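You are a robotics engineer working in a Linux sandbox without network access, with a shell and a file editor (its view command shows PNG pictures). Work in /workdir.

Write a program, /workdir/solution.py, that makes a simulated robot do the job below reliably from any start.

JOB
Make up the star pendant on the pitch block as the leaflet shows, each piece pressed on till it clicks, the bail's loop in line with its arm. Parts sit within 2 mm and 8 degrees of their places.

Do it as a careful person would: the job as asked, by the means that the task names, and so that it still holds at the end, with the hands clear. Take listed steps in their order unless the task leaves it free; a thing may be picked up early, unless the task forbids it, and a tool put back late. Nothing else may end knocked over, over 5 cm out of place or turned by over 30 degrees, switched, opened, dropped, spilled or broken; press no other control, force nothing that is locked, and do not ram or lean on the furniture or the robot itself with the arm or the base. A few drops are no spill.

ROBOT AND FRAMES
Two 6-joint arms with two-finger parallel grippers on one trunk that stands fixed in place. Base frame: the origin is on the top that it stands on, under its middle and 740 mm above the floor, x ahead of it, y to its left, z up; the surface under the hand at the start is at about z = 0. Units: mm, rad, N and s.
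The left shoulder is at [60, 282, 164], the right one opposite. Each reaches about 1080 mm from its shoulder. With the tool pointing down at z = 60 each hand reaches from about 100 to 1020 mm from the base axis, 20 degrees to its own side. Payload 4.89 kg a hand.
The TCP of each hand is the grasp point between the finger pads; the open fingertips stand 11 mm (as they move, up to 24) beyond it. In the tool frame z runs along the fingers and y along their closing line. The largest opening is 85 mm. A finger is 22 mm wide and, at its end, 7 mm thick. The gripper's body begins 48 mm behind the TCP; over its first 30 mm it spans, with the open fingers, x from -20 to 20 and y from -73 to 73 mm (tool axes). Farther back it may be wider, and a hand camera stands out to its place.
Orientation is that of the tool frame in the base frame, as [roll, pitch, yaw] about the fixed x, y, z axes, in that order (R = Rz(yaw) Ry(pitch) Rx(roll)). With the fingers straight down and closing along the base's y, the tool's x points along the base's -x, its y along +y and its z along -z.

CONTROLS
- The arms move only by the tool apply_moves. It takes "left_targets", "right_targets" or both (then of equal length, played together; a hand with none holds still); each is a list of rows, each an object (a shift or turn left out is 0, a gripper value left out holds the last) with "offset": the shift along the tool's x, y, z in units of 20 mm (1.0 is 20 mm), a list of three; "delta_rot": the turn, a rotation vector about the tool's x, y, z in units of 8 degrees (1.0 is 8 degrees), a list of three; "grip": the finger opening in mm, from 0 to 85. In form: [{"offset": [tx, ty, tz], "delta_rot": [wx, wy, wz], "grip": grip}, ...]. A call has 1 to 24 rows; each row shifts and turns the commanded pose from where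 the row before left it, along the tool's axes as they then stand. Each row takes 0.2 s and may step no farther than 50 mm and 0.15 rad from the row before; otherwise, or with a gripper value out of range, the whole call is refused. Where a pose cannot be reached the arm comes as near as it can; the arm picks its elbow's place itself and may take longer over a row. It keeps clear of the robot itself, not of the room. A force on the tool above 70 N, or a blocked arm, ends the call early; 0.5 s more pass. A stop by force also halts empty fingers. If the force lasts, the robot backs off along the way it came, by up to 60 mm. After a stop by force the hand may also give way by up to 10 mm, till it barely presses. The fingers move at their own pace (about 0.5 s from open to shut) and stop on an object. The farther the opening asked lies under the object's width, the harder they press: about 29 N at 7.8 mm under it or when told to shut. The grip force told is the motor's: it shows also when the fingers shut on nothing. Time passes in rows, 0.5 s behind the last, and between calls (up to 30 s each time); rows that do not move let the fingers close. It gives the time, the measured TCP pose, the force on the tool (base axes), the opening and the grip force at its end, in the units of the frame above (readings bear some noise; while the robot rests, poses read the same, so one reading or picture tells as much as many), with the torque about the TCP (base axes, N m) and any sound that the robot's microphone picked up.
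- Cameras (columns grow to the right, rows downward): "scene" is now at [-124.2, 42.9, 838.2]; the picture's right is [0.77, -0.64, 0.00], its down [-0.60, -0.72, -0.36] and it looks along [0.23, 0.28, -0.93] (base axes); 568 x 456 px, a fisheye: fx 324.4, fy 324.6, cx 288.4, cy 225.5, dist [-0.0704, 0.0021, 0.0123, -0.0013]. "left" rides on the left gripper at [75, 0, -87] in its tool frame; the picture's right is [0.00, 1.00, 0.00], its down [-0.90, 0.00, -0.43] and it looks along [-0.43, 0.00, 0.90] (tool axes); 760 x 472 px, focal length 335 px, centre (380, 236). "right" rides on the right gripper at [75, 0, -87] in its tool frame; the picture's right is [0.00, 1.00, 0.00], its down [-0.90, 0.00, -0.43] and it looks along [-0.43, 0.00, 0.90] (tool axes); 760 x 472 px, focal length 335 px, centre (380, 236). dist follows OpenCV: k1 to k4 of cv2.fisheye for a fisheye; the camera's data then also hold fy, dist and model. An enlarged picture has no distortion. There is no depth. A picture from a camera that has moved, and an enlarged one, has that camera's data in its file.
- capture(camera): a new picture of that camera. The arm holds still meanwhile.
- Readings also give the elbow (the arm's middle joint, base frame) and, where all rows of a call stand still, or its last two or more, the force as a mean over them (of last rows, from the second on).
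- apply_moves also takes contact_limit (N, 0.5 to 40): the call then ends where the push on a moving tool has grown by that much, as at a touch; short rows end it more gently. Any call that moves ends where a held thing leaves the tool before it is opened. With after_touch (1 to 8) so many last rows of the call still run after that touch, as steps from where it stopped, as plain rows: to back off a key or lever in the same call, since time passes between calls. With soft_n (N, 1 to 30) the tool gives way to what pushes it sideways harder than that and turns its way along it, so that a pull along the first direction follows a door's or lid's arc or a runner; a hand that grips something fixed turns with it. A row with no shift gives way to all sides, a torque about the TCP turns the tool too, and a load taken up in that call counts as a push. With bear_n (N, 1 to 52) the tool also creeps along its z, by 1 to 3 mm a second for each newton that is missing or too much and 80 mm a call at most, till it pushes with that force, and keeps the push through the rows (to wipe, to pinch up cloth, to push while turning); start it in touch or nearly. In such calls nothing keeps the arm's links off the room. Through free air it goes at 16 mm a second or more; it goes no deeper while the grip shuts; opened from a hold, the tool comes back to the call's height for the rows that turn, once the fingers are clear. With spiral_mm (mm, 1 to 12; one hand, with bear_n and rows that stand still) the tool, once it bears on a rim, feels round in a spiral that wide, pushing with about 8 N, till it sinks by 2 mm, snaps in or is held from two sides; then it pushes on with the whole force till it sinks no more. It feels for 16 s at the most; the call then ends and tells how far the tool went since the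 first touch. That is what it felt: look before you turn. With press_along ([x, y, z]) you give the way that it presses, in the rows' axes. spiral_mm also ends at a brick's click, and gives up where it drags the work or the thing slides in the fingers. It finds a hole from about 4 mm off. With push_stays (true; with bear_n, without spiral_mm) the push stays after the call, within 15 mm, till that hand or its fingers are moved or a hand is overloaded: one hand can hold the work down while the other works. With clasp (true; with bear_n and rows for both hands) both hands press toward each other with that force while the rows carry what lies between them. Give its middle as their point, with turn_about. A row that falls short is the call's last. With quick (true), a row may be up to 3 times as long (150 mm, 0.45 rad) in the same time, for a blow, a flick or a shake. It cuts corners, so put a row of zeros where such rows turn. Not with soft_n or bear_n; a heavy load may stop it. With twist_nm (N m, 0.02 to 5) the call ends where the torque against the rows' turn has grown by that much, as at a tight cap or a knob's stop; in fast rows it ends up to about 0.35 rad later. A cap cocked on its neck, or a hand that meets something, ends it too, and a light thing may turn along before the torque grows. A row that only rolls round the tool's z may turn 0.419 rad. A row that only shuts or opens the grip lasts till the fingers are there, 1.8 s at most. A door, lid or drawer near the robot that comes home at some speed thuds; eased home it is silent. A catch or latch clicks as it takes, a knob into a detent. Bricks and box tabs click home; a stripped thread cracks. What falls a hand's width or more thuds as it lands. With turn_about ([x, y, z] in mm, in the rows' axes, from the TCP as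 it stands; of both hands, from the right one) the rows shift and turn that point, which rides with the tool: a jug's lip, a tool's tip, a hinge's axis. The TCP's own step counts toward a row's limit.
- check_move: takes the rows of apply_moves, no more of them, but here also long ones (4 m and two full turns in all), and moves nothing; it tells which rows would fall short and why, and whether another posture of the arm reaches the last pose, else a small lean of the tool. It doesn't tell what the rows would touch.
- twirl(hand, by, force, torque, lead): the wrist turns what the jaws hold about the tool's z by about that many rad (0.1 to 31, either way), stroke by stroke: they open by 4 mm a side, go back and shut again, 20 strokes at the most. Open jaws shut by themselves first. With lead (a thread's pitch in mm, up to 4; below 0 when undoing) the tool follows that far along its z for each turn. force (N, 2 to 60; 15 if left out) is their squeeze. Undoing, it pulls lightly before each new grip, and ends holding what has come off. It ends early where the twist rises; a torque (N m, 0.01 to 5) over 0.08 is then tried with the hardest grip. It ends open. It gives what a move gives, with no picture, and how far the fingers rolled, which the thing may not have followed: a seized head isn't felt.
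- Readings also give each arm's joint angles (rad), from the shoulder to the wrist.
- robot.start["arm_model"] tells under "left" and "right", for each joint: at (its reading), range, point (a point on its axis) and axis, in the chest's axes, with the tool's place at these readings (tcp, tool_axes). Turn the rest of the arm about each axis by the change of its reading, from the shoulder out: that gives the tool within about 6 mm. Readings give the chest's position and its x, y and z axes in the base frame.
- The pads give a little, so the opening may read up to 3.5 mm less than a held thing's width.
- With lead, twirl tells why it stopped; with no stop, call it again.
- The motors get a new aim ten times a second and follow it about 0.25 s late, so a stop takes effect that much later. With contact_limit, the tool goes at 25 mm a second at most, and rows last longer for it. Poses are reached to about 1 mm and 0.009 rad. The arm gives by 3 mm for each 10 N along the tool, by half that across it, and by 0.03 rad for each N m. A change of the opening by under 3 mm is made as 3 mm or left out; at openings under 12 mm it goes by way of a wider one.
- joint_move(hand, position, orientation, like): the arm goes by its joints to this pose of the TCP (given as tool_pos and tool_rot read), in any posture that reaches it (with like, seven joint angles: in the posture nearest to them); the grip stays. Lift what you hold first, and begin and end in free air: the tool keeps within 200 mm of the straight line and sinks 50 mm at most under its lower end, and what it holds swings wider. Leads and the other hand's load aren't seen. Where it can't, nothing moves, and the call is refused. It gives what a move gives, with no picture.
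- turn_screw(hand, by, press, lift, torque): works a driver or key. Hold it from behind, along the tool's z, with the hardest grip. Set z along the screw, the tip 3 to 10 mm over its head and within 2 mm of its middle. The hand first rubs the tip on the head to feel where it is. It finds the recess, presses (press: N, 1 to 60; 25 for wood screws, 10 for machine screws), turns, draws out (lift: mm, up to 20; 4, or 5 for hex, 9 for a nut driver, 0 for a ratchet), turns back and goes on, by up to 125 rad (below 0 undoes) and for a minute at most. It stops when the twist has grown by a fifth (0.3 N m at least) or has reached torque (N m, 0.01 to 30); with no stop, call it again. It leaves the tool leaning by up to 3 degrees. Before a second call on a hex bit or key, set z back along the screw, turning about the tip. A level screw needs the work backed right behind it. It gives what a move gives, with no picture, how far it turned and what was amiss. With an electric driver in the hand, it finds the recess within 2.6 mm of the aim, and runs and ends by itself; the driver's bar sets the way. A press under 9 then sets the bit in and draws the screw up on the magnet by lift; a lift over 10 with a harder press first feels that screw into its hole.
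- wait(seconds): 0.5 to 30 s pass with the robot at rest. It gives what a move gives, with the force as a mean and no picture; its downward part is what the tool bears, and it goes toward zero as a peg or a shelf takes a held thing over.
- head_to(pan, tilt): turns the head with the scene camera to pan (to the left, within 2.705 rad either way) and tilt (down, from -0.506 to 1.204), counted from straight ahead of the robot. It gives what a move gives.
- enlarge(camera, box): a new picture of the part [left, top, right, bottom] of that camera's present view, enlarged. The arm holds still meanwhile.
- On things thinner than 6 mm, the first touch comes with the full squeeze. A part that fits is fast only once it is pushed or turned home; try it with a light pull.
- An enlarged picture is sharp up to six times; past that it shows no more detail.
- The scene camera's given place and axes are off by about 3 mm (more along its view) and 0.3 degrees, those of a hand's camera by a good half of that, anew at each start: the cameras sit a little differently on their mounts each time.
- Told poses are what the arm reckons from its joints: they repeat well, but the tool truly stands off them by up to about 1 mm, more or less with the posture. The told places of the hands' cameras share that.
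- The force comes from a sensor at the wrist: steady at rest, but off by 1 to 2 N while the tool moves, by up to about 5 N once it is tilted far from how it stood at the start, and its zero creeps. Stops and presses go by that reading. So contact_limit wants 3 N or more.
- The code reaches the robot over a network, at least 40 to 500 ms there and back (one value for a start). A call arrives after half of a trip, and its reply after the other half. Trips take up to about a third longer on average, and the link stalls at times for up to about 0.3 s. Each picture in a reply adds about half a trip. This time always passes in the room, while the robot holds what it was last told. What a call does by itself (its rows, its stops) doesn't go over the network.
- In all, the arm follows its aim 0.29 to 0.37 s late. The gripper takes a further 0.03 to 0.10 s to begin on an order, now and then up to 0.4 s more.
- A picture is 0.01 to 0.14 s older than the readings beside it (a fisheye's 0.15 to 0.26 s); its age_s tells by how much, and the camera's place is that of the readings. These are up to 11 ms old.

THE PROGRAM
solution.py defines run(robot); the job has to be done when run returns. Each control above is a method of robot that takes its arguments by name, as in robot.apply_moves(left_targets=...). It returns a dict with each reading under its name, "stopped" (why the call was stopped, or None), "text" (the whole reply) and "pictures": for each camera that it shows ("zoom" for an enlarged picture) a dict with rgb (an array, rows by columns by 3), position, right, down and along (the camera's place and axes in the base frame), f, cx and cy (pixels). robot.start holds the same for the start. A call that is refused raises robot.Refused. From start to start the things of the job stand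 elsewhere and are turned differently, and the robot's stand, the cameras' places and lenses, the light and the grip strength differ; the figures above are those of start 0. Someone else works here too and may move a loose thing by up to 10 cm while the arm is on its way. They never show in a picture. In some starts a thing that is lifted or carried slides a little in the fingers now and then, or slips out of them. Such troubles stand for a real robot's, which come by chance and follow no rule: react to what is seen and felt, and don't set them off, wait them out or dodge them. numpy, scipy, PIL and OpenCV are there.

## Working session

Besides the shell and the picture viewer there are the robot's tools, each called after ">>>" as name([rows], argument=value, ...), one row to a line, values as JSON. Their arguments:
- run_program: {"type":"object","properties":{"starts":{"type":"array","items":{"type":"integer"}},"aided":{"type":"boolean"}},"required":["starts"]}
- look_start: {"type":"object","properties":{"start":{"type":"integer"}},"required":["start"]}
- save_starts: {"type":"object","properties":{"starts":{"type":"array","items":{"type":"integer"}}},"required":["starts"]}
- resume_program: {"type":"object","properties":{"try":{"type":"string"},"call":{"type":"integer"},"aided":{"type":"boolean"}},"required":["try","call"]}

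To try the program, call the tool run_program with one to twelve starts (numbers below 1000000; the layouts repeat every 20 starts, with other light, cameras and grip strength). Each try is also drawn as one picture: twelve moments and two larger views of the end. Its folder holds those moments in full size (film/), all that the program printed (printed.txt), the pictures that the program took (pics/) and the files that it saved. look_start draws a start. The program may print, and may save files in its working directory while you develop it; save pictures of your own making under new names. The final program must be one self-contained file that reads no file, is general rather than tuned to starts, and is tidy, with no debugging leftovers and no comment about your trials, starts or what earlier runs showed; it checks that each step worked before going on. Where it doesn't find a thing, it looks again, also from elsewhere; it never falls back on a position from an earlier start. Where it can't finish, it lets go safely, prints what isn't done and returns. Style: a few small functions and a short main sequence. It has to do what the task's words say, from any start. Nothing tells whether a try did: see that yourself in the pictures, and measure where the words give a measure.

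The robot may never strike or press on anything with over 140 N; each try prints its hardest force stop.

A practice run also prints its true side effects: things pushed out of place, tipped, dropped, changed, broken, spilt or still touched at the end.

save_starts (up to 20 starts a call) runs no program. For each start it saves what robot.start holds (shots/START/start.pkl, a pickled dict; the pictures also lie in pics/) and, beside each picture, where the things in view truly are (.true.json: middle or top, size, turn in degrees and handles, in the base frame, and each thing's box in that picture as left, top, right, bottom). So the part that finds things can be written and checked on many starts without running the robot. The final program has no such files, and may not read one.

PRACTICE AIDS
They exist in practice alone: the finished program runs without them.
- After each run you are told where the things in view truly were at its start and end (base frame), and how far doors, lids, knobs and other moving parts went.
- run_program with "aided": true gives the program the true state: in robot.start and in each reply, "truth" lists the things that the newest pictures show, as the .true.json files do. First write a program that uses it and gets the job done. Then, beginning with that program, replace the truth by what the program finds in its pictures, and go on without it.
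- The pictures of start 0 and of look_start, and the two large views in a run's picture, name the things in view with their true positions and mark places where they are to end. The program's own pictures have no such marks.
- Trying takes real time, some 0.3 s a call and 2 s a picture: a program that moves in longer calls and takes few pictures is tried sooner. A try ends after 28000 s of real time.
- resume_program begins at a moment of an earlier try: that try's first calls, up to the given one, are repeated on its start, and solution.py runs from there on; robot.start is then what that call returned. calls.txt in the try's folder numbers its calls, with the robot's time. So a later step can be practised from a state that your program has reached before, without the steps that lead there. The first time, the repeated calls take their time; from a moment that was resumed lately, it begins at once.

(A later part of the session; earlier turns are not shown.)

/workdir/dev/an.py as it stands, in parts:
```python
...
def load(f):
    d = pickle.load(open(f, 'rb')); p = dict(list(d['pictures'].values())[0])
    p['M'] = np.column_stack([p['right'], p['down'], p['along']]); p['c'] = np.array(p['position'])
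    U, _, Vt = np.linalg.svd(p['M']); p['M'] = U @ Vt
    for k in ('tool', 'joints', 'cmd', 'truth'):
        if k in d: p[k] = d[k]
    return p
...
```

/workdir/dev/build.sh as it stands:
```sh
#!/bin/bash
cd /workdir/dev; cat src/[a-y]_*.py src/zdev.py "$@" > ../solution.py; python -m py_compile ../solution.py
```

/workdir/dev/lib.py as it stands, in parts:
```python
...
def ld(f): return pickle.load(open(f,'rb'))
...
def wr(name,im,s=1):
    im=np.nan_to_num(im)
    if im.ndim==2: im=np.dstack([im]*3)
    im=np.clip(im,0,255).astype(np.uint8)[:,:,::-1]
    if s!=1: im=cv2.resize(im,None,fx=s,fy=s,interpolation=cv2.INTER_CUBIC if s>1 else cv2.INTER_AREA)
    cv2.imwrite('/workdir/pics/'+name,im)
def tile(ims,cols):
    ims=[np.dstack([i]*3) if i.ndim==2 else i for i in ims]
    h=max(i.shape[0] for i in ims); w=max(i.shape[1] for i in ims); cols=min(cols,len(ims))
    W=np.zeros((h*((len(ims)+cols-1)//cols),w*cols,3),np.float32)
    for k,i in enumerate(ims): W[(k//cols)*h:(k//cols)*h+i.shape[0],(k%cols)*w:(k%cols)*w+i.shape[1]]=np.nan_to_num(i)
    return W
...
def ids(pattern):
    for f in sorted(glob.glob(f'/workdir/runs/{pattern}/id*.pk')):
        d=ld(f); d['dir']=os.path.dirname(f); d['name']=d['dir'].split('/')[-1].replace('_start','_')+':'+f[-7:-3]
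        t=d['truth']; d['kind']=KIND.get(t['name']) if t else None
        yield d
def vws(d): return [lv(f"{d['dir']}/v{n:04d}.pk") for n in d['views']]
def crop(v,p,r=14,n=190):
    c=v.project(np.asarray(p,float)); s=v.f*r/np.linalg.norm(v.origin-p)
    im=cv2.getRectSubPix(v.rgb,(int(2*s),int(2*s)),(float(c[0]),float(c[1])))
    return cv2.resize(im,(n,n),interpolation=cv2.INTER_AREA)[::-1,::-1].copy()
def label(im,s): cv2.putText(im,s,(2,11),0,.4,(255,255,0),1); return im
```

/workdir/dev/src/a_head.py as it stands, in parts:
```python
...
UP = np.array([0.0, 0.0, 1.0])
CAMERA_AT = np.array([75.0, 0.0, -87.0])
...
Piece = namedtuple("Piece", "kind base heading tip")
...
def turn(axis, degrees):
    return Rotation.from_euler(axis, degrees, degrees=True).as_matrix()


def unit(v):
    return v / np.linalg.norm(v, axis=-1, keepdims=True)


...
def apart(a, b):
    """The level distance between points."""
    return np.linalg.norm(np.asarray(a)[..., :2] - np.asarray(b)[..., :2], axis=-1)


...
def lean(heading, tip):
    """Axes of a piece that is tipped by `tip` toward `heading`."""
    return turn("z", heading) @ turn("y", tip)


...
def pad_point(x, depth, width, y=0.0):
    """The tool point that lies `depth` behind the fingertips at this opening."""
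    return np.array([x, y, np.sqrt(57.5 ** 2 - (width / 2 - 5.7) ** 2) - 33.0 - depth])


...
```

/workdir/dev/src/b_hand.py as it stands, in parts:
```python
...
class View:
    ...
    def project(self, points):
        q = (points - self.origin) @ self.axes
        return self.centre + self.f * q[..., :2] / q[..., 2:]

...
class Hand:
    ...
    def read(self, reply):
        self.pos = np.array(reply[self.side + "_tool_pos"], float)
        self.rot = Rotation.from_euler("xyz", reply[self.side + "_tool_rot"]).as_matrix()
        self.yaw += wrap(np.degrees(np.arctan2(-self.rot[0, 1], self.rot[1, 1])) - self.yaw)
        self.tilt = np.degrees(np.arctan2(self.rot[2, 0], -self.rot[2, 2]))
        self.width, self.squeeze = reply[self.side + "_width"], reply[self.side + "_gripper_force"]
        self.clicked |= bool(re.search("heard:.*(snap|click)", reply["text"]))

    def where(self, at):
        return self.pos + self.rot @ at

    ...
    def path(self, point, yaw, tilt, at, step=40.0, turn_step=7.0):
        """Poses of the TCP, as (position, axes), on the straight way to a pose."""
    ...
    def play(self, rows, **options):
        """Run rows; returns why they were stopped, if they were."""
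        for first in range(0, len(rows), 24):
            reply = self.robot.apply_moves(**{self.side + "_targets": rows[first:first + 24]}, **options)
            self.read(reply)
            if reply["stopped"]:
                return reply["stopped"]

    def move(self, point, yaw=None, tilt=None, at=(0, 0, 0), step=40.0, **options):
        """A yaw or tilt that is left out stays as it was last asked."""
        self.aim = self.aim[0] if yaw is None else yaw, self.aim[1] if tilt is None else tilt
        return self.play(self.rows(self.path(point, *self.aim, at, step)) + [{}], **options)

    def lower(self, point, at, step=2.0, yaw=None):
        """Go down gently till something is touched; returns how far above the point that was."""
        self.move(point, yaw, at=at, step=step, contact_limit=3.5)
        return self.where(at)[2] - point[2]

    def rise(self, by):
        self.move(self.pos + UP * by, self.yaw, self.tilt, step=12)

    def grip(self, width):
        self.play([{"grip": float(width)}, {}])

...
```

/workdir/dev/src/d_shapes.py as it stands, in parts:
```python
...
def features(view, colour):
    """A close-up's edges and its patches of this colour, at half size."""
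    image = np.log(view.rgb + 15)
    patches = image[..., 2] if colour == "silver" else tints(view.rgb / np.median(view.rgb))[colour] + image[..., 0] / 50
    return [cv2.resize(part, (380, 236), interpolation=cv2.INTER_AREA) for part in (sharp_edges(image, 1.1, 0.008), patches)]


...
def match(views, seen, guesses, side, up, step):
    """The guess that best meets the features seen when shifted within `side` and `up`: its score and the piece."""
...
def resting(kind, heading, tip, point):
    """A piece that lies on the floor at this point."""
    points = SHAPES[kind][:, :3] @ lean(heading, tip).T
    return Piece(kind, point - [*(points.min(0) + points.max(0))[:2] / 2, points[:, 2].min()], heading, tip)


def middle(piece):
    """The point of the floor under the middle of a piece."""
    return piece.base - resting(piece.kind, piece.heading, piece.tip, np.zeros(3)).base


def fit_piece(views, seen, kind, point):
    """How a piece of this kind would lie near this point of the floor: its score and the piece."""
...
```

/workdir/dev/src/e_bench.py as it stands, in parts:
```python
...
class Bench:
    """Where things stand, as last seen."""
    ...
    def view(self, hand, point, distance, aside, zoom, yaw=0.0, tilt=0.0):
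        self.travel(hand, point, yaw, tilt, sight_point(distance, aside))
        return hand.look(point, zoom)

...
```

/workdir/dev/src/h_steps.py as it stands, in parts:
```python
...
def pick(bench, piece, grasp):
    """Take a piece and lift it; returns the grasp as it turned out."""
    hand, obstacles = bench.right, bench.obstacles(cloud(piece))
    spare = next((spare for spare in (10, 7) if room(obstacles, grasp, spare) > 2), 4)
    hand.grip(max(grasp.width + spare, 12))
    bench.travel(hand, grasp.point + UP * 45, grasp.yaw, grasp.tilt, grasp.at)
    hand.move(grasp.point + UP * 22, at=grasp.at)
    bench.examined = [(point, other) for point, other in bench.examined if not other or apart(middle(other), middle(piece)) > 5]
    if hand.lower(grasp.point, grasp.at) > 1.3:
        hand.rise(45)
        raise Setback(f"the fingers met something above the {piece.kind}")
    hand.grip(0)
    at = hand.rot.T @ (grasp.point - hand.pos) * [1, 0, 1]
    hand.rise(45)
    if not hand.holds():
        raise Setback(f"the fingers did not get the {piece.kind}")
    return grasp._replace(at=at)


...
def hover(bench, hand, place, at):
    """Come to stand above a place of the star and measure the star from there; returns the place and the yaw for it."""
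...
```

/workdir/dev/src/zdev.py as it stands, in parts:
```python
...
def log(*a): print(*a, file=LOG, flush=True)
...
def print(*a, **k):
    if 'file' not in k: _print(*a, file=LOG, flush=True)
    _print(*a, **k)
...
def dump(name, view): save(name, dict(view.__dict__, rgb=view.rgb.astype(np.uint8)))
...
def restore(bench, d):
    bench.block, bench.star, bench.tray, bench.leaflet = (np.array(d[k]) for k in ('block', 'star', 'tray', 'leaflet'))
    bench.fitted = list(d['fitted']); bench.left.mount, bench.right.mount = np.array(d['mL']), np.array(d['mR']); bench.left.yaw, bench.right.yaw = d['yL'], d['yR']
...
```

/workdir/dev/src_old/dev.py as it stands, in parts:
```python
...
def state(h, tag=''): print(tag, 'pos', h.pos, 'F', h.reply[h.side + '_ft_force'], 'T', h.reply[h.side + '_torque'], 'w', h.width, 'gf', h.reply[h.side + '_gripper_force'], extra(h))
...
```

```bash
cd /workdir/dev; cat > e12.py <<'E'
def main(robot):
    b = Bench(robot); restore(b, STATE); h = b.right; h.aim = (171.0, 0.0); h.yaw = 171.0; h.read(robot.start)
    h.grip(18); h.rise(30); h.grip(0)
    def rep(tag, r, p0):
        h.read(r); print(tag, 'd', (h.pos - p0).round(1), 'rot', r['right_tool_rot'], 'F', r['right_ft_force'], 'T', r['right_torque'], r['stopped'], 'SNAP' * ('snap' in r['text']))
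    at = pad_point(6, -12.2, 0, 3.5)
    point, yaw = hover(b, h, (0, 25), at)
    z = lambda mm, lat=(0, 0, 0): {"offset": list(h.rot.T @ (np.array(lat) - UP * mm) / 20)}
    variants = [('b12', lambda: ([{}] * 8, dict(bear_n=12))), ('b24', lambda: ([{}] * 8, dict(bear_n=24))), ('b36', lambda: ([{}] * 12, dict(bear_n=36))),
        ('b36 soft1 still', lambda: ([{}] * 12, dict(bear_n=36, soft_n=1))), ('b36 soft2 z', lambda: ([z(0.1)] * 12, dict(bear_n=36, soft_n=2))),
        ('plain11', lambda: ([z(11 / 8)] * 8 + [{}] * 3, {})), ('plain11 soft1', lambda: ([z(11 / 8)] * 8 + [{}] * 3, dict(soft_n=1))),
        ('plain11 comp', lambda: ([z(11 / 8, (-1.5 / 8, -2 / 8, 0))] * 8 + [{}] * 3, {})),
        ('b36 back', lambda: ([z(0, (-.3, -.4, 0))] * 5 + [{}] * 5, dict(bear_n=36))),
        ('spiral1', lambda: ([{}] * 4, dict(bear_n=36, spiral_mm=1)))]
    for tag, f in variants:
        h.move(point + UP * 10, yaw, at=at, step=8); h.move(point + UP * 8, yaw, at=at, step=8)
        h.lower(point - UP * 2, at, 1); p0 = h.pos.copy(); print('  touch', (h.where(at) - point).round(1))
        rows, opts = f()
        try: rep(tag, robot.apply_moves(right_targets=rows, **opts), p0)
        except robot.Refused as e: print(tag, 'refused', e)
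        rep('   after', robot.wait(seconds=0.5), p0)
        h.rise(8)
    h.rise(20)
    P = h.pos.copy()
    for k in range(3):
        for tag, kw in (('slow cl', dict(step=0.7, contact_limit=3.5)), ('slow', dict(step=0.7)), ('fast', dict(step=8))):
            h.move(P + UP * 9); e0 = h.pos - P - UP * 9
            h.move(P, **kw); e1 = h.pos - P
            h.play([{}] * 3); e2 = h.pos - P
            h.move(P); e3 = h.pos - P
            h.move(P); print(tag, e0.round(1), e1.round(1), e2.round(1), e3.round(1), (h.pos - P).round(1))
    for k in range(6):
        p = h.pos.copy(); h.play([{"offset": [0.015, 0, 0]}, {}]); print('step .3', (h.pos - p).round(1), (h.pos - P).round(1))
    for k in range(4):
        r = robot.enlarge(camera='right', box=[300, 200, 400, 262])['pictures']['zoom']
        A = np.column_stack([r['right'], r['down'], r['along']]); N = h.rot @ turn("y", -25.5) @ turn("z", 90)
        print('cam', (np.array(r['position']) - h.where(CAMERA_AT)).round(2), Rotation.from_matrix(A @ N.T).as_rotvec(degrees=True))
        h.move(h.pos + UP * 5, h.yaw + 45)
E
python - <<'E'
import pickle,numpy as np
d=pickle.load(open('/workdir/runs/018_start213/f0132.pk','rb'))
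s={k:(np.round(v,3).tolist() if isinstance(v,np.ndarray) else v) for k,v in d.items() if k not in('spots','examined')}
s['yL']=float(s['yL']);s['yR']=float(s['yR'])
open('/workdir/dev/state.py','w').write('STATE = '+repr(s)+'\n'); print(s)
E
./build.sh state.py e12.py
```

```text
{'block': [268.485, 124.794, 23.7, -99.01], 'star': [268.485, 124.794, 24.2, -99.01], 'tray': [252.279, -73.968, 6.0, -90.14], 'leaflet': [397.059, 76.3, 0.0, -7.0], 'fitted': [('amethyst', 0, 0), ('garnet', 0, 25)], 'mL': [-0.824, -1.538, 2.857, 0.289, -0.124, 0.0], 'mR': [1.071, 1.246, 2.278, 0.269, 0.033, -0.101], 'yL': -0.023339230104653552, 'yR': -8.634086376923477}
```

>>> resume_program(try="018_start213", call=177)

```text
start 213: the program ran to its end; ended at 578 s after 126 calls; force stops 0; side effects: none; picture: runs/020_start213/film.png
truly, at the start (base frame, mm): pitch block middle [267.0, 124.0, 12.0], turned -99.0 degrees; big silver star middle [271.0, 309.0, 17.0], turned -88.0 degrees; leaflet middle [491.0, 65.0, 133.0], turned -97.0 degrees; plate tray middle [272.0, 309.0, 7.0], turned -88.0 degrees
truly, at the end (base frame, mm): pitch block middle [267.0, 124.0, 12.0], turned -99.0 degrees; big silver star middle [268.0, 124.0, 26.0], turned -99.0 degrees; garnet setting middle [294.0, 120.0, 30.0], turned -125.0 degrees; turquoise setting middle [286.0, 6.0, 12.0], turned -17.0 degrees; moonstone setting middle [228.0, -7.0, 11.0], turned -4.0 degrees; drilled silver ball middle [168.0, -95.0, 4.0], turned -4.0 degrees; bail middle [158.0, -49.0, 3.0], turned 52.0 degrees; leaflet middle [491.0, 65.0, 133.0], turned -97.0 degrees; plate tray middle [272.0, 309.0, 7.0], turned -88.0 degrees; stone tray middle [253.0, -75.0, 7.0], turned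 -90.0 degrees
1, 0.03] None 
   after d [ 0.4 -0.3 -0.9] rot [3.128, -0.061, 2.988] F [2.2, -1.5, 36.3] T [-0.05, 0.17, 0.03] None 
  touch [ 0.1  0.2 -1.2]
plain11 d [ 0.3  0.2 -0.4] rot [-3.142, -0.066, 2.986] F [-4.2, -6.6, 27.5] T [-0.11, 0.27, 0.09] None 
   after d [ 0.3  0.3 -0.4] rot [-3.142, -0.066, 2.986] F [-4.3, -6.3, 27.6] T [-0.11, 0.23, 0.09] None 
  touch [ 0.5 -0.1 -0.9]
plain11 soft1 d [-1.7 -2.5 -0.5] rot [3.133, -0.075, 2.984] F [-0.1, 1.1, 1.4] T [-0.15, 0.05, 0.0] None 
   after d [-1.4 -2.6 -0.5] rot [3.135, -0.075, 2.984] F [0.2, 1.1, 0.6] T [-0.17, 0.05, 0.0] None 
  touch [ 0.4  0.5 -1.1]
plain11 comp d [ 0.1 -0.3 -0.5] rot [3.129, -0.084, 2.992] F [-1.6, 3.1, 25.4] T [0.02, 0.11, 0.0] None 
   after d [ 0.1 -0.4 -0.5] rot [3.129, -0.084, 2.992] F [-1.7, 3.0, 25.6] T [0.03, 0.08, 0.0] None 
  touch [ 0.3  0.3 -1.1]
b36 back d [-0.1 -0.3 -0.5] rot [3.128, -0.082, 2.991] F [0.5, -2.1, 37.4] T [0.07, 0.26, 0.02] None 
   after d [-0.1 -0.3 -0.5] rot [3.128, -0.082, 2.991] F [0.5, -1.9, 37.5] T [0.04, 0.26, 0.03] None 
  touch [-0.1  0.6 -1.1]
spiral1 d [-0.1  0.  -0.1] rot [3.137, -0.08, 2.986] F [-2.1, 1.6, 7.1] T [0.03, 0.03, -0.04] None 
   after d [-0.1 -0.1 -0.1] rot [3.137, -0.08, 2.986] F [-2.0, 1.6, 7.1] T [0.02, 0.05, -0.02] None 
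slow cl [ 0.1 -0.1  0.2] [-1.   0.  -0.6] [-1.   0.  -0.6] [ 0.2  0.3 -0.6] [0.3 0.2 0.3]
slow [-0.1  0.  -0.2] [-0.3  0.1 -0.1] [-0.3  0.1 -0.1] [ 1.1 -0.7 -0.2] [ 0.  -0.1 -0.1]
fast [-0.3 -0.1  0.4] [-0.4 -0.1  0. ] [-0.4 -0.1  0.1] [0.9 0.3 0. ] [-0.2  0.1  0.2]
slow cl [-0.3 -0.2 -0.8] [0.1 0.3 0.3] [0.2 0.4 0.4] [ 0.1  0.3 -0.4] [ 0.5 -0.6  0.1]
slow [-0.8  0.   0.1] [0.  0.4 0.6] [0.  0.4 0.6] [ 0.3 -0.7 -0.4] [-0.1  0.4 -0.4]
fast [-0.1 -0.2  0.9] [-0.3 -0.5 -0.2] [-0.3 -0.4 -0.1] [ 0.   0.3 -0.4] [ 0.3 -0.1  0.4]
slow cl [ 0.3  0.  -0.3] [-0.7  0.2  0.1] [-0.7  0.2  0.2] [-0.7  0.1  0.1] [ 0.7 -0.4 -0.7]
slow [0.3 0.3 0.4] [-0.6  0.1 -0.2] [-0.5  0.1 -0.2] [-0.6  0.1 -0.2] [ 0.3  0.8 -0.2]
fast [-0.3 -0.8 -0.1] [ 0.3  0.6 -0.3] [ 0.3  0.6 -0.3] [-0.4 -0.4  0.3] [0.6 0.1 0.7]
step .3 [0. 0. 0.] [0.6 0.1 0.7]
step .3 [0. 0. 0.] [0.6 0.1 0.7]
step .3 [-1.1  0.3 -0.4] [-0.5  0.4  0.3]
step .3 [0.1 0.  0. ] [-0.4  0.4  0.3]
step .3 [-0.1  0.   0. ] [-0.5  0.4  0.3]
step .3 [-1.1 -0.4  0. ] [-1.6  0.   0.3]
cam [-0.04  0.88 -0.18] [ 0.08 -0.03  0.05]
cam [-0.43  0.91 -0.31] [ 0.11  0.02 -0.06]
cam [-0.28  0.56 -0.25] [ 0.12 -0.06 -0.05]
cam [-0.52  0.92 -0.78] [ 0.05 -0.05 -0.1 ]
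calls 126 sim 578s real 364s
```

```bash
cd /workdir/runs/020_start213; head -22 printed.txt | cut -c1-200; grep -n 'snap' log.txt | cut -c1-200; sed -n 170,200p calls.txt
```

```text
  touch [-0.  -0.9 -1.2]
b12 d [ 0.1  0.  -0.2] rot [3.138, -0.005, 2.981] F [-2.1, -3.0, 12.9] T [-0.05, 0.09, 0.03] None 
   after d [ 0.1  0.  -0.2] rot [3.138, -0.005, 2.981] F [-1.9, -3.0, 12.6] T [-0.06, 0.11, 0.03] None 
  touch [ 0.1  0.2 -1.3]
b24 d [ 0.3  0.3 -0.4] rot [3.138, -0.007, 2.991] F [-3.6, -5.9, 22.7] T [-0.09, 0.17, 0.04] None 
   after d [ 0.3  0.3 -0.4] rot [3.138, -0.007, 2.991] F [-3.6, -5.6, 22.5] T [-0.12, 0.17, 0.05] None 
  touch [ 1.1  0.4 -1.1]
b36 d [ 0.4  0.3 -0.5] rot [3.137, -0.014, 2.988] F [-5.9, -8.3, 36.0] T [-0.17, 0.31, 0.09] None 
   after d [ 0.4  0.4 -0.5] rot [3.137, -0.014, 2.988] F [-5.5, -8.5, 35.9] T [-0.14, 0.35, 0.08] None 
  touch [ 0.3 -0.3 -1. ]
b36 soft1 still d [ 0.5 -0.3 -0.8] rot [3.124, -0.043, 2.99] F [1.6, -1.3, 34.9] T [0.07, 0.03, 0.03] None 
   after d [ 0.5 -0.3 -0.8] rot [3.124, -0.043, 2.99] F [1.6, -1.0, 34.8] T [0.04, 0.06, 0.03] None 
  touch [ 0.5 -0.  -0.9]
b36 soft2 z d [ 0.4 -0.4 -0.9] rot [3.128, -0.061, 2.988] F [2.0, -1.7, 36.3] T [-0.02, 0.11, 0.03] None 
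   after d [ 0.4 -0.3 -0.9] rot [3.128, -0.061, 2.988] F [2.2, -1.5, 36.3] T [-0.05, 0.17, 0.03] None 
  touch [ 0.1  0.2 -1.2]
plain11 d [ 0.3  0.2 -0.4] rot [-3.142, -0.066, 2.986] F [-4.2, -6.6, 27.5] T [-0.11, 0.27, 0.09] None 
   after d [ 0.3  0.3 -0.4] rot [-3.142, -0.066, 2.986] F [-4.3, -6.3, 27.6] T [-0.11, 0.23, 0.09] None 
  touch [ 0.5 -0.1 -0.9]
plain11 soft1 d [-1.7 -2.5 -0.5] rot [3.133, -0.075, 2.984] F [-0.1, 1.1, 1.4] T [-0.15, 0.05, 0.0] None 
   after d [-1.4 -2.6 -0.5] rot [3.135, -0.075, 2.984] F [0.2, 1.1, 0.6] T [-0.17, 0.05, 0.0] None 
  touch [ 0.4  0.5 -1.1]
170 320.3 s apply_moves
171 322.2 s apply_moves
172 327.9 s apply_moves
173 329.4 s apply_moves
174 329.7 s enlarge
175 331.9 s apply_moves
176 334.9 s apply_moves
177 337.8 s apply_moves
178 339.3 s apply_moves
179 341.0 s apply_moves
180 342.5 s apply_moves
181 348.2 s apply_moves
182 349.8 s apply_moves
183 350.0 s enlarge
184 351.7 s apply_moves
185 353.0 s apply_moves
186 356.3 s apply_moves
187 358.9 s apply_moves
188 360.1 s wait
189 361.4 s apply_moves
190 362.7 s apply_moves
191 364.0 s apply_moves
192 367.3 s apply_moves
193 369.8 s apply_moves
194 371.0 s wait
195 372.4 s apply_moves
196 373.9 s apply_moves
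197 375.2 s apply_moves
198 378.4 s apply_moves
199 381.7 s apply_moves
200 382.9 s wait
```

```bash
cd /workdir/dev; cat > r10.py <<'E'
from lib import *
import json
for k in range(20):
    T={}
    for f in glob.glob(f'/workdir/shots/{k}/pics/*.true.json'):
        d=json.load(open(f)); d=d if isinstance(d,list) else d.get('things',d)
        for t in d: T[t['name']]=t
    g=lambda n: [int(v) for v in T[n].get('centre',T[n].get('middle'))[:2]]+[int(T[n]['yaw'])] if n in T else None
    print(k,'star',g('big silver star'),'block',g('pitch block'),'tray',g('stone tray'),'leaf',g('leaflet'))
d=ld('/workdir/shots/5/start.pkl'); print(d['arm_model']['left'])
E
python r10.py
```

```text
0 star [303, 343, -91] block [312, 141, -87] tray [303, -75, -90] leaf [535, 170, -89]
1 star [300, 307, -90] block [303, 115, -83] tray [303, -75, -90] leaf [543, 162, -78]
2 star [314, 310, -71] block [318, 119, -94] tray [303, -95, -78] leaf [544, 101, -93]
3 star [307, 196, -90] block [298, 38, -95] tray None leaf [538, 89, -81]
4 star [293, 354, -106] block [323, 144, -91] tray None leaf [548, 199, -96]
5 star [208, 320, -89] block [199, 135, -93] tray None leaf [433, 84, -83]
6 star [337, 357, -81] block [303, 110, -94] tray None leaf [549, 153, -89]
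7 star [262, 272, -84] block [269, 104, -93] tray None leaf [491, 36, -97]
8 star [329, 326, -94] block [304, 142, -101] tray [303, -75, -90] leaf [546, 26, -86]
9 star [298, 344, -113] block [303, 151, -93] tray [303, -75, -90] leaf [534, 56, -94]
10 star [293, 342, -106] block [307, 138, -81] tray [303, -75, -90] leaf [544, 82, -98]
11 star [311, 305, -87] block [317, 149, -88] tray None leaf [533, 156, -95]
12 star [297, 355, -111] block [318, 154, -92] tray [311, -70, -89] leaf [546, 2, -80]
13 star [271, 309, -88] block [267, 124, -99] tray [253, -75, -90] leaf [491, 65, -97]
14 star [307, 304, -83] block [313, 94, 77] tray None leaf [532, 55, -90]
15 star [293, 342, -101] block [312, 140, -86] tray None leaf [545, 159, -100]
16 star [297, 337, -89] block [318, 146, -97] tray [303, -75, -90] leaf [527, 108, -88]
17 star [301, 358, -99] block [319, 126, 91] tray [303, -75, -90] leaf [519, 139, -91]
18 star [299, 311, -88] block [305, 152, -89] tray [303, -75, -90] leaf [543, 65, -98]
19 star [269, 275, -82] block [278, 95, -90] tray None leaf [488, 35, -95]
{'at': [0.06929, 0.07069, 0.0, 1.66522, 1.7359, 1.57027, 0.06946], 'range': [[-2.96706, 2.96706], [-1.65806, 1.95477], [0.0, 0.0], [0.03491, 2.86234], [-1.15192, 4.76475], [-2.96706, 2.96706], [-3.05433, 3.05433]], 'point': [[60.0, 420.0, 0.0], [50.5, 282.3, 0.0], [50.5, 282.3, 0.0], [89.5, 410.9, 424.0], [475.2, 384.2, 359.5], [466.4, 257.5, 359.5], [566.2, 250.5, 259.5]], 'axis': [[0.0, 0.0, -1.0], [0.0692, 0.9976, 0.0], [0.0, 0.0, 0.0], [0.0692, 0.9976, 0.0], [-0.0692, -0.9976, 0.0], [0.9976, -0.0692, 0.0001], [0.0, 0.0006, 1.0]], 'slides': [False, False, False, False, False, False, False], 'tcp': [566.2, 250.4, 117.5], 'tool_axes': [[-1.0, -0.0002, 0.0], [-0.0002, 1.0, -0.0006], [0.0, -0.0006, -1.0]]}
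```

View /workdir/runs/018_start205/film.png

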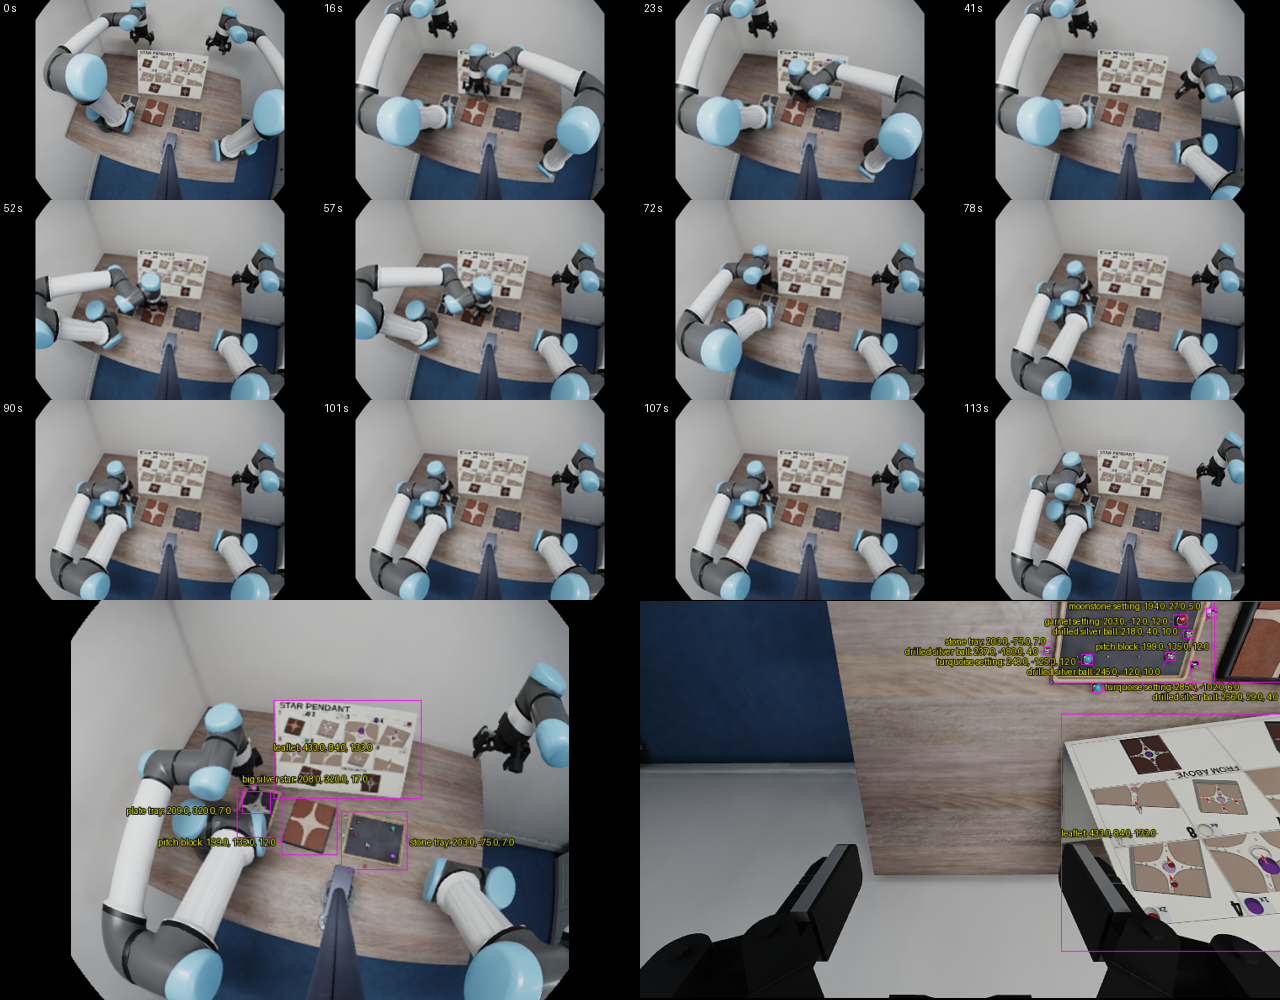

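```bash
cd /workdir/dev; cat > r11.py <<'E'
from lib import *
ims=[]
for d in ids('01[68]_start*'):
    t=d['truth']
    if d['kind']=='ball' and t['tilt']>0 and apart(t['centre'],d['point'])<5:
        print(d['name'],t['centre'],t['yaw'],t['tilt'],len(d['views']),d['piece'])
        if len(ims)<24:
            V=vws(d); p=np.r_[(middle(Piece(*d['piece'])) if d['piece'] else np.array(t['centre']))[:2],d['point'][2]+4.8]
            ims+=[label(crop(v,p,7,190),f"{d['name']} {t['tilt']}") for v in (V+V+V)[:3]]
wr('a.png',tile(ims,6))
E
python r11.py
```

```text
016_101:0054 [283.0, -80.0, 11.0] 111.0 85 3 None
016_107:0059 [376.0, -20.0, 5.0] 11.0 85 2 None
016_121:0060 [283.0, -80.0, 11.0] 111.0 85 3 None
016_127:0061 [376.0, -20.0, 5.0] 11.0 85 2 None
016_141:0054 [283.0, -80.0, 11.0] 111.0 85 3 None
016_147:0058 [376.0, -20.0, 5.0] 11.0 85 2 None
018_200:0626 [310.0, 220.0, 5.0] 9.0 116 3 ('ball', array([310.79, 219.24,   0.  ]), 0, 0)
018_200:0763 [305.0, 174.0, 29.0] 31.0 76 3 ('ball', array([305.61, 172.75,  23.7 ]), 0, 0)
018_200:1195 [298.0, 179.0, 28.0] 31.0 164 3 ('ball', array([298.75, 177.52,  23.7 ]), 0, 0)
018_207:0303 [376.0, -20.0, 5.0] 11.0 85 2 ('ball', array([373.79, -14.86,   4.57]), np.int64(291), 85)
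018_207:0331 [374.0, -314.0, 4.0] 13.0 164 3 ('ball', array([ 374.08, -313.32,    0.  ]), 0, 0)
018_207:0499 [386.0, -310.0, 4.0] 2.0 133 3 ('ball', array([ 385.85, -309.65,    0.  ]), 0, 0)
018_207:0545 [203.0, 114.0, 28.0] -165.0 164 3 ('ball', array([202.4 , 115.43,  23.7 ]), 0, 0)
```

View /workdir/pics/a.png

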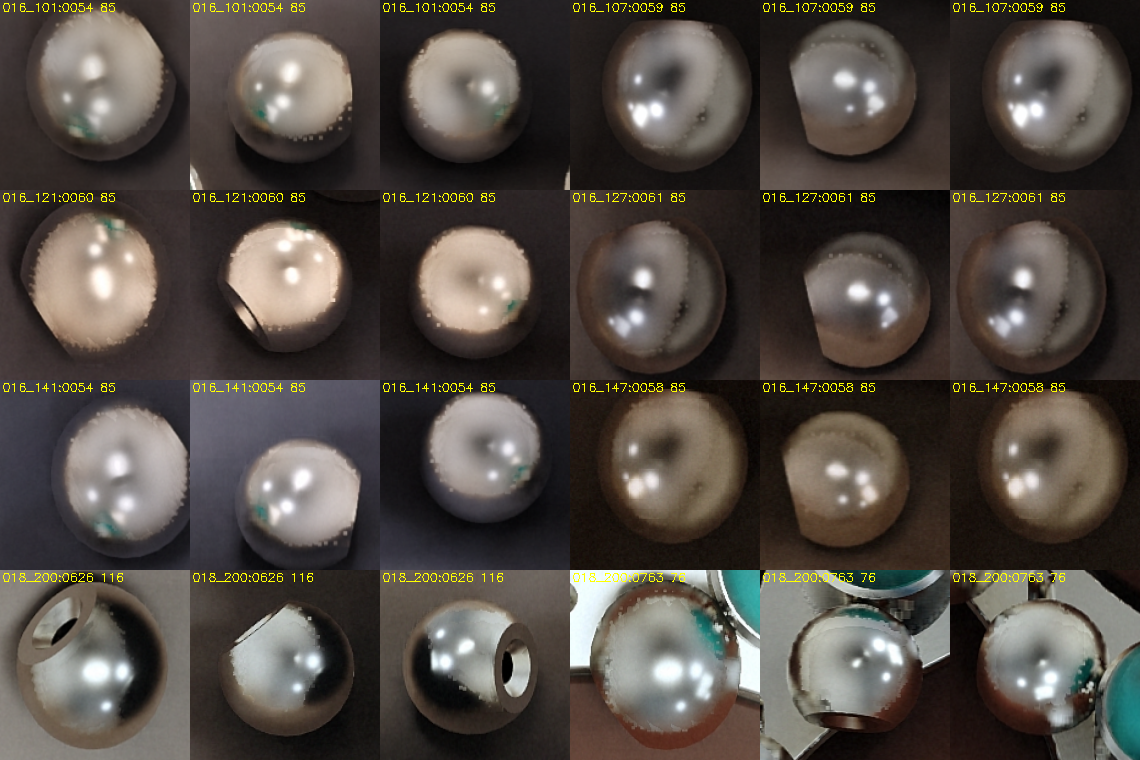

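```bash
cd /workdir/dev; cat > r12.py <<'E'
from lib import *
import time
n=0
for d in ids('01[68]_start*'):
    t=d['truth']
    if d['kind']=='ball' and apart(t['centre'],d['point'])<5 and (t['tilt']>0 or (n:=n+1)%4==0):
        V=vws(d); seen=[features(v,'silver') for v in V]
        s,p=fit_piece(V,seen,'ball',d['point']); c=middle(p); t0=time.time()
        R=[match(V,seen,[resting('ball',h,tip,c) for h in (range(0,360,15) if 0<tip<180 else [0])],0.4,0.2,0.1) for tip in (0,53,69,85,101,117,133,149,164,180)]
        print(d['name'],t['tilt'],f'{s:.0f} |',' '.join(f'{r[0]-R[0][0]:5.1f}@{r[1].heading:3d}' for r in R[1:]),f'{time.time()-t0:.1f}s',flush=True)
E
python r12.py
```

```text
016_101:0054 85 68 | -13.2@180 -11.8@180 -10.7@195 -11.0@240 -14.6@255 -19.2@255 -24.0@270 -24.8@255 -25.2@  0 4.7s
016_107:0059 85 82 | -10.7@105 -10.2@285  -4.2@300 -10.6@300 -15.4@195 -13.4@195 -21.4@195 -23.4@ 30 -25.6@  0 3.2s
016_107:0068 0 60 | -13.3@345 -13.2@165 -15.7@180 -15.8@180 -12.5@345 -19.4@ 15 -23.8@300 -22.7@270 -26.7@  0 4.8s
016_111:0053 0 77 |  -7.7@ 30  -8.0@210  -7.2@ 15  -9.7@ 15 -10.0@195 -14.7@210 -20.0@135 -19.3@300 -20.1@  0 4.7s
016_112:0066 0 71 |  -8.2@105  -7.6@  0  -8.7@270 -11.1@285 -13.1@300 -12.5@ 90 -19.0@ 30 -18.0@ 30 -21.1@  0 4.7s
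016_113:0059 0 29 |  11.1@ 60  12.6@315  10.5@ 30  10.2@255   3.7@330   2.5@330   0.4@ 75  -1.6@315  -4.8@  0 4.7s
016_119:0059 0 68 |  -8.5@105  -7.9@270  -8.1@165  -8.5@165 -12.1@135 -13.7@135 -17.8@150 -18.3@345 -20.3@  0 4.7s
016_121:0060 85 57 |   1.6@ 75   1.7@ 60   1.7@210  -1.1@180  -3.2@150  -5.9@165 -10.5@180 -11.7@345 -11.9@  0 4.7s
016_121:0072 0 64 | -14.2@165 -13.1@ 90 -15.2@255 -15.8@180 -16.4@180 -18.8@165 -25.5@165 -24.5@345 -28.6@  0 4.9s
016_127:0061 85 61 |  -6.6@105  -6.0@285  -1.6@285  -3.1@285 -10.4@180 -12.3@195 -16.8@180 -16.4@ 15 -22.2@  0 3.3s
016_141:0054 85 63 |  -2.2@ 75  -2.0@240   0.7@195  -1.5@240  -4.9@255  -9.5@240 -14.4@225 -14.1@ 75 -14.6@  0 4.8s
016_141:0060 0 71 |  -5.0@180  -4.9@270  -7.2@120  -6.7@ 90  -5.7@105 -11.1@ 90 -17.3@165 -16.4@270 -20.7@  0 4.7s
016_147:0058 85 71 | -14.5@105 -13.6@285  -8.8@300 -14.2@285 -18.4@195 -18.2@195 -22.1@195 -27.6@135 -27.8@  0 3.2s
016_147:0071 0 42 |   0.0@ 60  -0.6@345  -3.4@330  -4.3@180  -2.5@  0  -7.0@180 -11.9@150 -13.1@120 -13.1@  0 4.8s
018_200:0274 0 61 |  -9.7@120 -10.8@135 -11.0@225 -12.1@225 -14.1@315 -15.7@330 -22.2@ 30 -21.4@  0 -21.9@  0 4.9s
018_200:0367 0 52 | -16.9@330 -15.6@  0 -19.4@  0 -19.1@330 -16.7@330 -21.0@  0 -27.6@345 -27.9@345 -27.4@  0 4.8s
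018_200:0554 0 63 | -12.0@ 90 -12.6@ 90 -13.7@345 -12.2@  0 -16.0@120 -16.2@ 75 -21.9@ 75 -21.2@ 30 -23.9@  0 4.7s
018_200:0626 116 35 |  -5.8@270  -4.4@ 60  -5.9@255  -6.7@240  -3.1@210  -7.8@210 -17.0@195 -16.8@ 15 -20.4@  0 4.8s
018_200:0763 76 28 |  -3.0@105  -2.7@270   0.1@180  -0.3@180  -2.5@165  -9.2@180 -12.0@180 -12.6@  0 -15.5@  0 4.9s
018_200:1195 164 51 | -10.5@210  -8.5@195  -9.5@210  -9.7@195 -10.5@180 -14.3@210 -19.5@330 -17.3@330 -20.8@  0 4.7s
018_203:0313 0 76 |  -8.9@ 90  -8.9@ 15 -12.1@ 90 -13.0@345 -13.2@180 -16.2@270 -20.6@210 -20.3@ 15 -21.8@  0 4.7s
018_207:0303 85 67 |   0.8@300   1.5@300   3.7@300   1.0@285  -3.4@210  -1.1@195 -10.1@210 -11.4@ 30 -13.3@  0 3.3s
018_207:0331 164 49 |  -5.0@165  -4.1@195  -5.4@240  -6.1@240  -8.3@225 -11.9@255  -9.5@300  -5.0@270 -10.7@  0 4.8s
018_207:0378 0 55 |  -0.4@ 15  -0.3@  0   0.8@ 90  -0.1@ 90  -5.5@285  -8.1@165 -11.3@285 -12.7@ 15 -14.1@  0 4.8s
018_207:0499 133 41 |   4.2@240   5.8@180   4.2@195   3.0@195   3.3@165   6.2@150   0.1@180  -6.5@300  -9.3@  0 4.8s
018_207:0545 164 45 |  -2.7@  0  -2.4@300  -2.0@285  -3.9@180  -5.7@255  -9.7@285 -10.7@ 15  -4.9@ 15 -11.3@  0 4.7s
018_209:0314 0 72 |  -2.3@105  -1.6@270  -3.9@255  -2.7@285  -7.6@270  -8.7@285 -14.5@210 -14.8@315 -16.2@  0 4.8s
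018_213:0378 0 67 |  -2.5@120  -3.5@330  -3.6@225  -1.8@225  -5.3@150  -8.2@135 -12.4@195 -11.8@330 -17.3@  0 4.9s
018_213:0545 0 60 |   3.0@120   0.1@210  -1.8@210  -1.7@ 30  -3.6@300  -3.5@300  -9.7@300 -12.7@285 -12.5@  0 4.8s
018_213:0959 0 55 |  -1.3@300  -1.4@300  -1.5@ 15  -2.3@ 15  -4.7@ 15  -7.4@ 15 -12.0@285 -12.5@345 -14.9@  0 4.7s
018_213:1447 0 70 |  -5.8@120  -5.4@ 45  -5.2@225  -5.4@225  -8.4@210 -11.1@210 -15.8@165 -15.0@345 -18.4@  0 4.8sTraceback (most recent call last):
  File "/workdir/dev/r12.py", line 7, in <module>
    V=vws(d); seen=[features(v,'silver') for v in V]
  File "/workdir/dev/lib.py", line 43, in vws
    def vws(d): return [lv(f"{d['dir']}/v{n:04d}.pk") for n in d['views']]
                        ~~^^^^^^^^^^^^^^^^^^^^^^^^^^^
  File "/workdir/dev/lib.py", line 7, in lv
    v=View.__new__(View); v.__dict__.update(ld(f)); v.rgb=v.rgb.astype(np.float32); return v
                                            ~~^^^
  File "/workdir/dev/lib.py", line 5, in ld
    def ld(f): return pickle.load(open(f,'rb'))
                                  ~~~~^^^^^^^^
FileNotFoundError: [Errno 2] No such file or directory: '/workdir/runs/018_start213/v1884.pk'
```

```bash
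cd /workdir/dev; cat > r12.py <<'E'
from lib import *
import time
def rim_edges(view, centre, axes):
    image = np.log(view.rgb + 15).mean(-1)
    slopes = np.dstack(np.gradient(cv2.GaussianBlur(image, (0, 0), 0.7) - cv2.GaussianBlur(image, (0, 0), 2.0))[::-1])
    eye = unit(view.origin - centre)
    facing = axes @ eye
    near = unit(eye - axes * facing[:, None])
    total = 0
    for radius, start, limit in [(2.87, 0, 0.3)] + [(radius, start, -0.3) for radius, start in ((2.87, 2.1), (2.87, -2.1), (2.15, 0), (2.15, 2.1), (2.15, -2.1))]:
        swing = start + np.linspace(-0.9, 0.9, 30)[:, None, None]
        pixels = view.project(centre - 4 * axes + radius * (np.cos(swing) * near + np.sin(swing) * np.cross(axes, near)))
        normals = unit(np.gradient(pixels, axis=0))[..., ::-1] * [1, -1]
        falls = [(cv2.remap(slopes, (pixels + normals * off).astype(np.float32), None, cv2.INTER_LINEAR) * normals).sum(-1) for off in np.arange(-4, 4.1, 0.67)]
        sharp = abs((np.sign(falls) * np.sqrt(np.abs(falls))).mean(1)).max(0)
        total += np.where(facing < limit, sharp - BASE, 0)
    return total
BASE=float(sys.argv[1])
ATT=np.array([(h,t) for t in (53,61,69,77,85,93,101,109,117,125,133,141,149,157,164,172,180) for h in np.arange(0,360,4/max(np.sin(np.radians(t)),.02))])
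AX=np.array([lean(h,t)[:,2] for h,t in ATT])
if not os.path.exists('balls.pk'):
    B=[]
    for d in ids('01[68]_start*'):
        t=d['truth']
        if d['kind']=='ball' and apart(t['centre'],d['point'])<5:
            try: V=vws(d)
            except: continue
            seen=[features(v,'silver') for v in V]; s,p=fit_piece(V,seen,'ball',d['point'])
            B.append((d,p.base+UP*4))
    pickle.dump(B,open('balls.pk','wb'))
up=[]
for d,c in ld('balls.pk'):
    V=vws(d); t0=time.time(); S=np.mean([rim_edges(v,c,AX) for v in V],0); k=S.argmax()
    if d['truth']['tilt']>0: print(d['name'],d['truth']['tilt'],f'{S[k]:.3f}',ATT[k],f'{time.time()-t0:.1f}')
    else: up.append((round(S[k],3),int(ATT[k][1]),d['name']))
print(len(up),sorted(up)[::-1][:10])
E
python r12.py 0.08
```

```text
016_101:0054 85 0.235 [177.68 109.  ] 0.3
016_107:0059 85 0.335 [293.12  85.  ] 0.2
016_121:0060 85 0.417 [200.27  93.  ] 0.2
016_127:0061 85 0.342 [48.07 93.  ] 0.2
016_141:0054 85 0.194 [12.05 85.  ] 0.2
016_147:0058 85 0.307 [293.12  85.  ] 0.2
018_200:0626 116 0.689 [219.98 117.  ] 0.3
018_200:0763 76 0.519 [158.61 133.  ] 0.3
018_200:1195 164 1.453 [319.26 164.  ] 0.2
018_207:0303 85 0.306 [12.05 85.  ] 0.2
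018_207:0331 164 0.746 [304.75 164.  ] 0.2
018_207:0499 133 0.722 [158.9 141. ] 0.3
018_207:0545 164 1.180 [ 28.74 172.  ] 0.2
82 [(np.float64(0.516), 109, '016_121:0054'), (np.float64(0.48), 117, '016_101:0066'), (np.float64(0.45), 125, '018_200:0367'), (np.float64(0.437), 133, '018_200:0264'), (np.float64(0.419), 109, '016_141:0066'), (np.float64(0.418), 109, '018_213:0545'), (np.float64(0.415), 133, '018_200:0457'), (np.float64(0.409), 109, '018_213:1301'), (np.float64(0.402), 109, '018_200:0298'), (np.float64(0.395), 117, '016_111:0078')]
```

```bash
cd /workdir/dev; for b in 0.14 0.18 0.22; do echo base $b; python r12.py $b | sed 's/np.float64//g' | cut -c1-330; done
```

```text
base 0.14
016_101:0054 85 0.106 [196.75  85.  ] 0.3
016_107:0059 85 0.275 [293.12  85.  ] 0.2
016_121:0060 85 0.277 [200.27  93.  ] 0.3
016_127:0061 85 0.155 [293.12  85.  ] 0.2
016_141:0054 85 0.142 [200.76  85.  ] 0.3
016_147:0058 85 0.247 [293.12  85.  ] 0.2
018_200:0626 116 0.429 [219.98 117.  ] 0.3
018_200:0763 76 0.221 [305.16  85.  ] 0.3
018_200:1195 164 1.093 [319.26 164.  ] 0.3
018_207:0303 85 0.232 [293.12  85.  ] 0.2
018_207:0331 164 0.386 [304.75 164.  ] 0.3
018_207:0499 133 0.362 [158.9 141. ] 0.3
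018_207:0545 164 0.820 [ 28.74 172.  ] 0.3
82 [((0.256), 109, '016_121:0054'), ((0.22), 117, '016_101:0066'), ((0.195), 85, '018_200:0554'), ((0.193), 85, '016_107:0074'), ((0.174), 93, '018_200:0583'), ((0.169), 85, '016_111:0072'), ((0.168), 101, '018_200:0367'), ((0.16), 85, '018_207:0378'), ((0.159), 109, '016_141:0066'), ((0.158), 109, '018_213:0545')]
base 0.18
016_101:0054 85 0.079 [196.75  85.  ] 0.3
016_107:0059 85 0.235 [293.12  85.  ] 0.2
016_121:0060 85 0.183 [200.27  93.  ] 0.2
016_127:0061 85 0.115 [293.12  85.  ] 0.2
016_141:0054 85 0.116 [200.76  85.  ] 0.3
016_147:0058 85 0.207 [293.12  85.  ] 0.2
018_200:0626 116 0.255 [219.98 117.  ] 0.3
018_200:0763 76 0.114 [305.16  85.  ] 0.3
018_200:1195 164 0.853 [319.26 164.  ] 0.3
018_207:0303 85 0.192 [293.12  85.  ] 0.2
018_207:0331 164 0.146 [304.75 164.  ] 0.3
018_207:0499 133 0.122 [158.9 141. ] 0.3
018_207:0545 164 0.580 [ 28.74 172.  ] 0.3
82 [((0.117), 53, '018_219:0327'), ((0.105), 93, '016_121:0054'), ((0.103), 77, '018_213:0545'), ((0.099), 85, '016_107:0074'), ((0.089), 85, '018_200:0554'), ((0.089), 77, '016_101:0066'), ((0.081), 93, '018_200:0583'), ((0.076), 85, '016_111:0072'), ((0.074), 61, '016_101:0078'), ((0.073), 53, '018_207:0443')]
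base 0.22
016_101:0054 85 0.053 [196.75  85.  ] 0.3
016_107:0059 85 0.195 [293.12  85.  ] 0.2
016_121:0060 85 0.140 [196.75  85.  ] 0.3
016_127:0061 85 0.075 [293.12  85.  ] 0.2
016_141:0054 85 0.089 [200.76  85.  ] 0.3
016_147:0058 85 0.167 [293.12  85.  ] 0.2
018_200:0626 116 0.082 [219.98 117.  ] 0.3
018_200:0763 76 0.064 [303.79  77.  ] 0.3
018_200:1195 164 0.613 [319.26 164.  ] 0.3
018_207:0303 85 0.152 [293.12  85.  ] 0.2
018_207:0331 164 0.023 [164.64  61.  ] 0.3
018_207:0499 133 0.043 [164.64  61.  ] 0.2
018_207:0545 164 0.340 [ 28.74 172.  ] 0.3
82 [((0.097), 53, '018_219:0327'), ((0.078), 69, '016_121:0054'), ((0.077), 77, '018_213:0545'), ((0.069), 53, '016_107:0074'), ((0.062), 77, '016_101:0066'), ((0.059), 53, '018_207:0443'), ((0.059), 53, '016_101:0078'), ((0.056), 53, '016_107:0080'), ((0.055), 53, '018_209:0366'), ((0.055), 53, '018_207:0470')]
```

```bash
cd /workdir/dev; cat > r13.py <<'E'
from lib import *
ims=[]
for d,c in ld('balls.pk'):
    if d['name'] in ('018_207:0331','018_207:0499','018_207:0545','018_200:1195','016_121:0054','016_101:0066','018_200:0554','016_107:0074'):
        for v in (vws(d)*3)[:3]:
            im=crop(v,c,7,190); cv2.circle(im,(95,95),int(95*4.92/7),(0,255,0),1); ims.append(label(im,f"{d['name']} {d['truth']['tilt']}"))
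wr('a.png',tile(ims,6))
E
python r13.py
```

```text
(no output)
```

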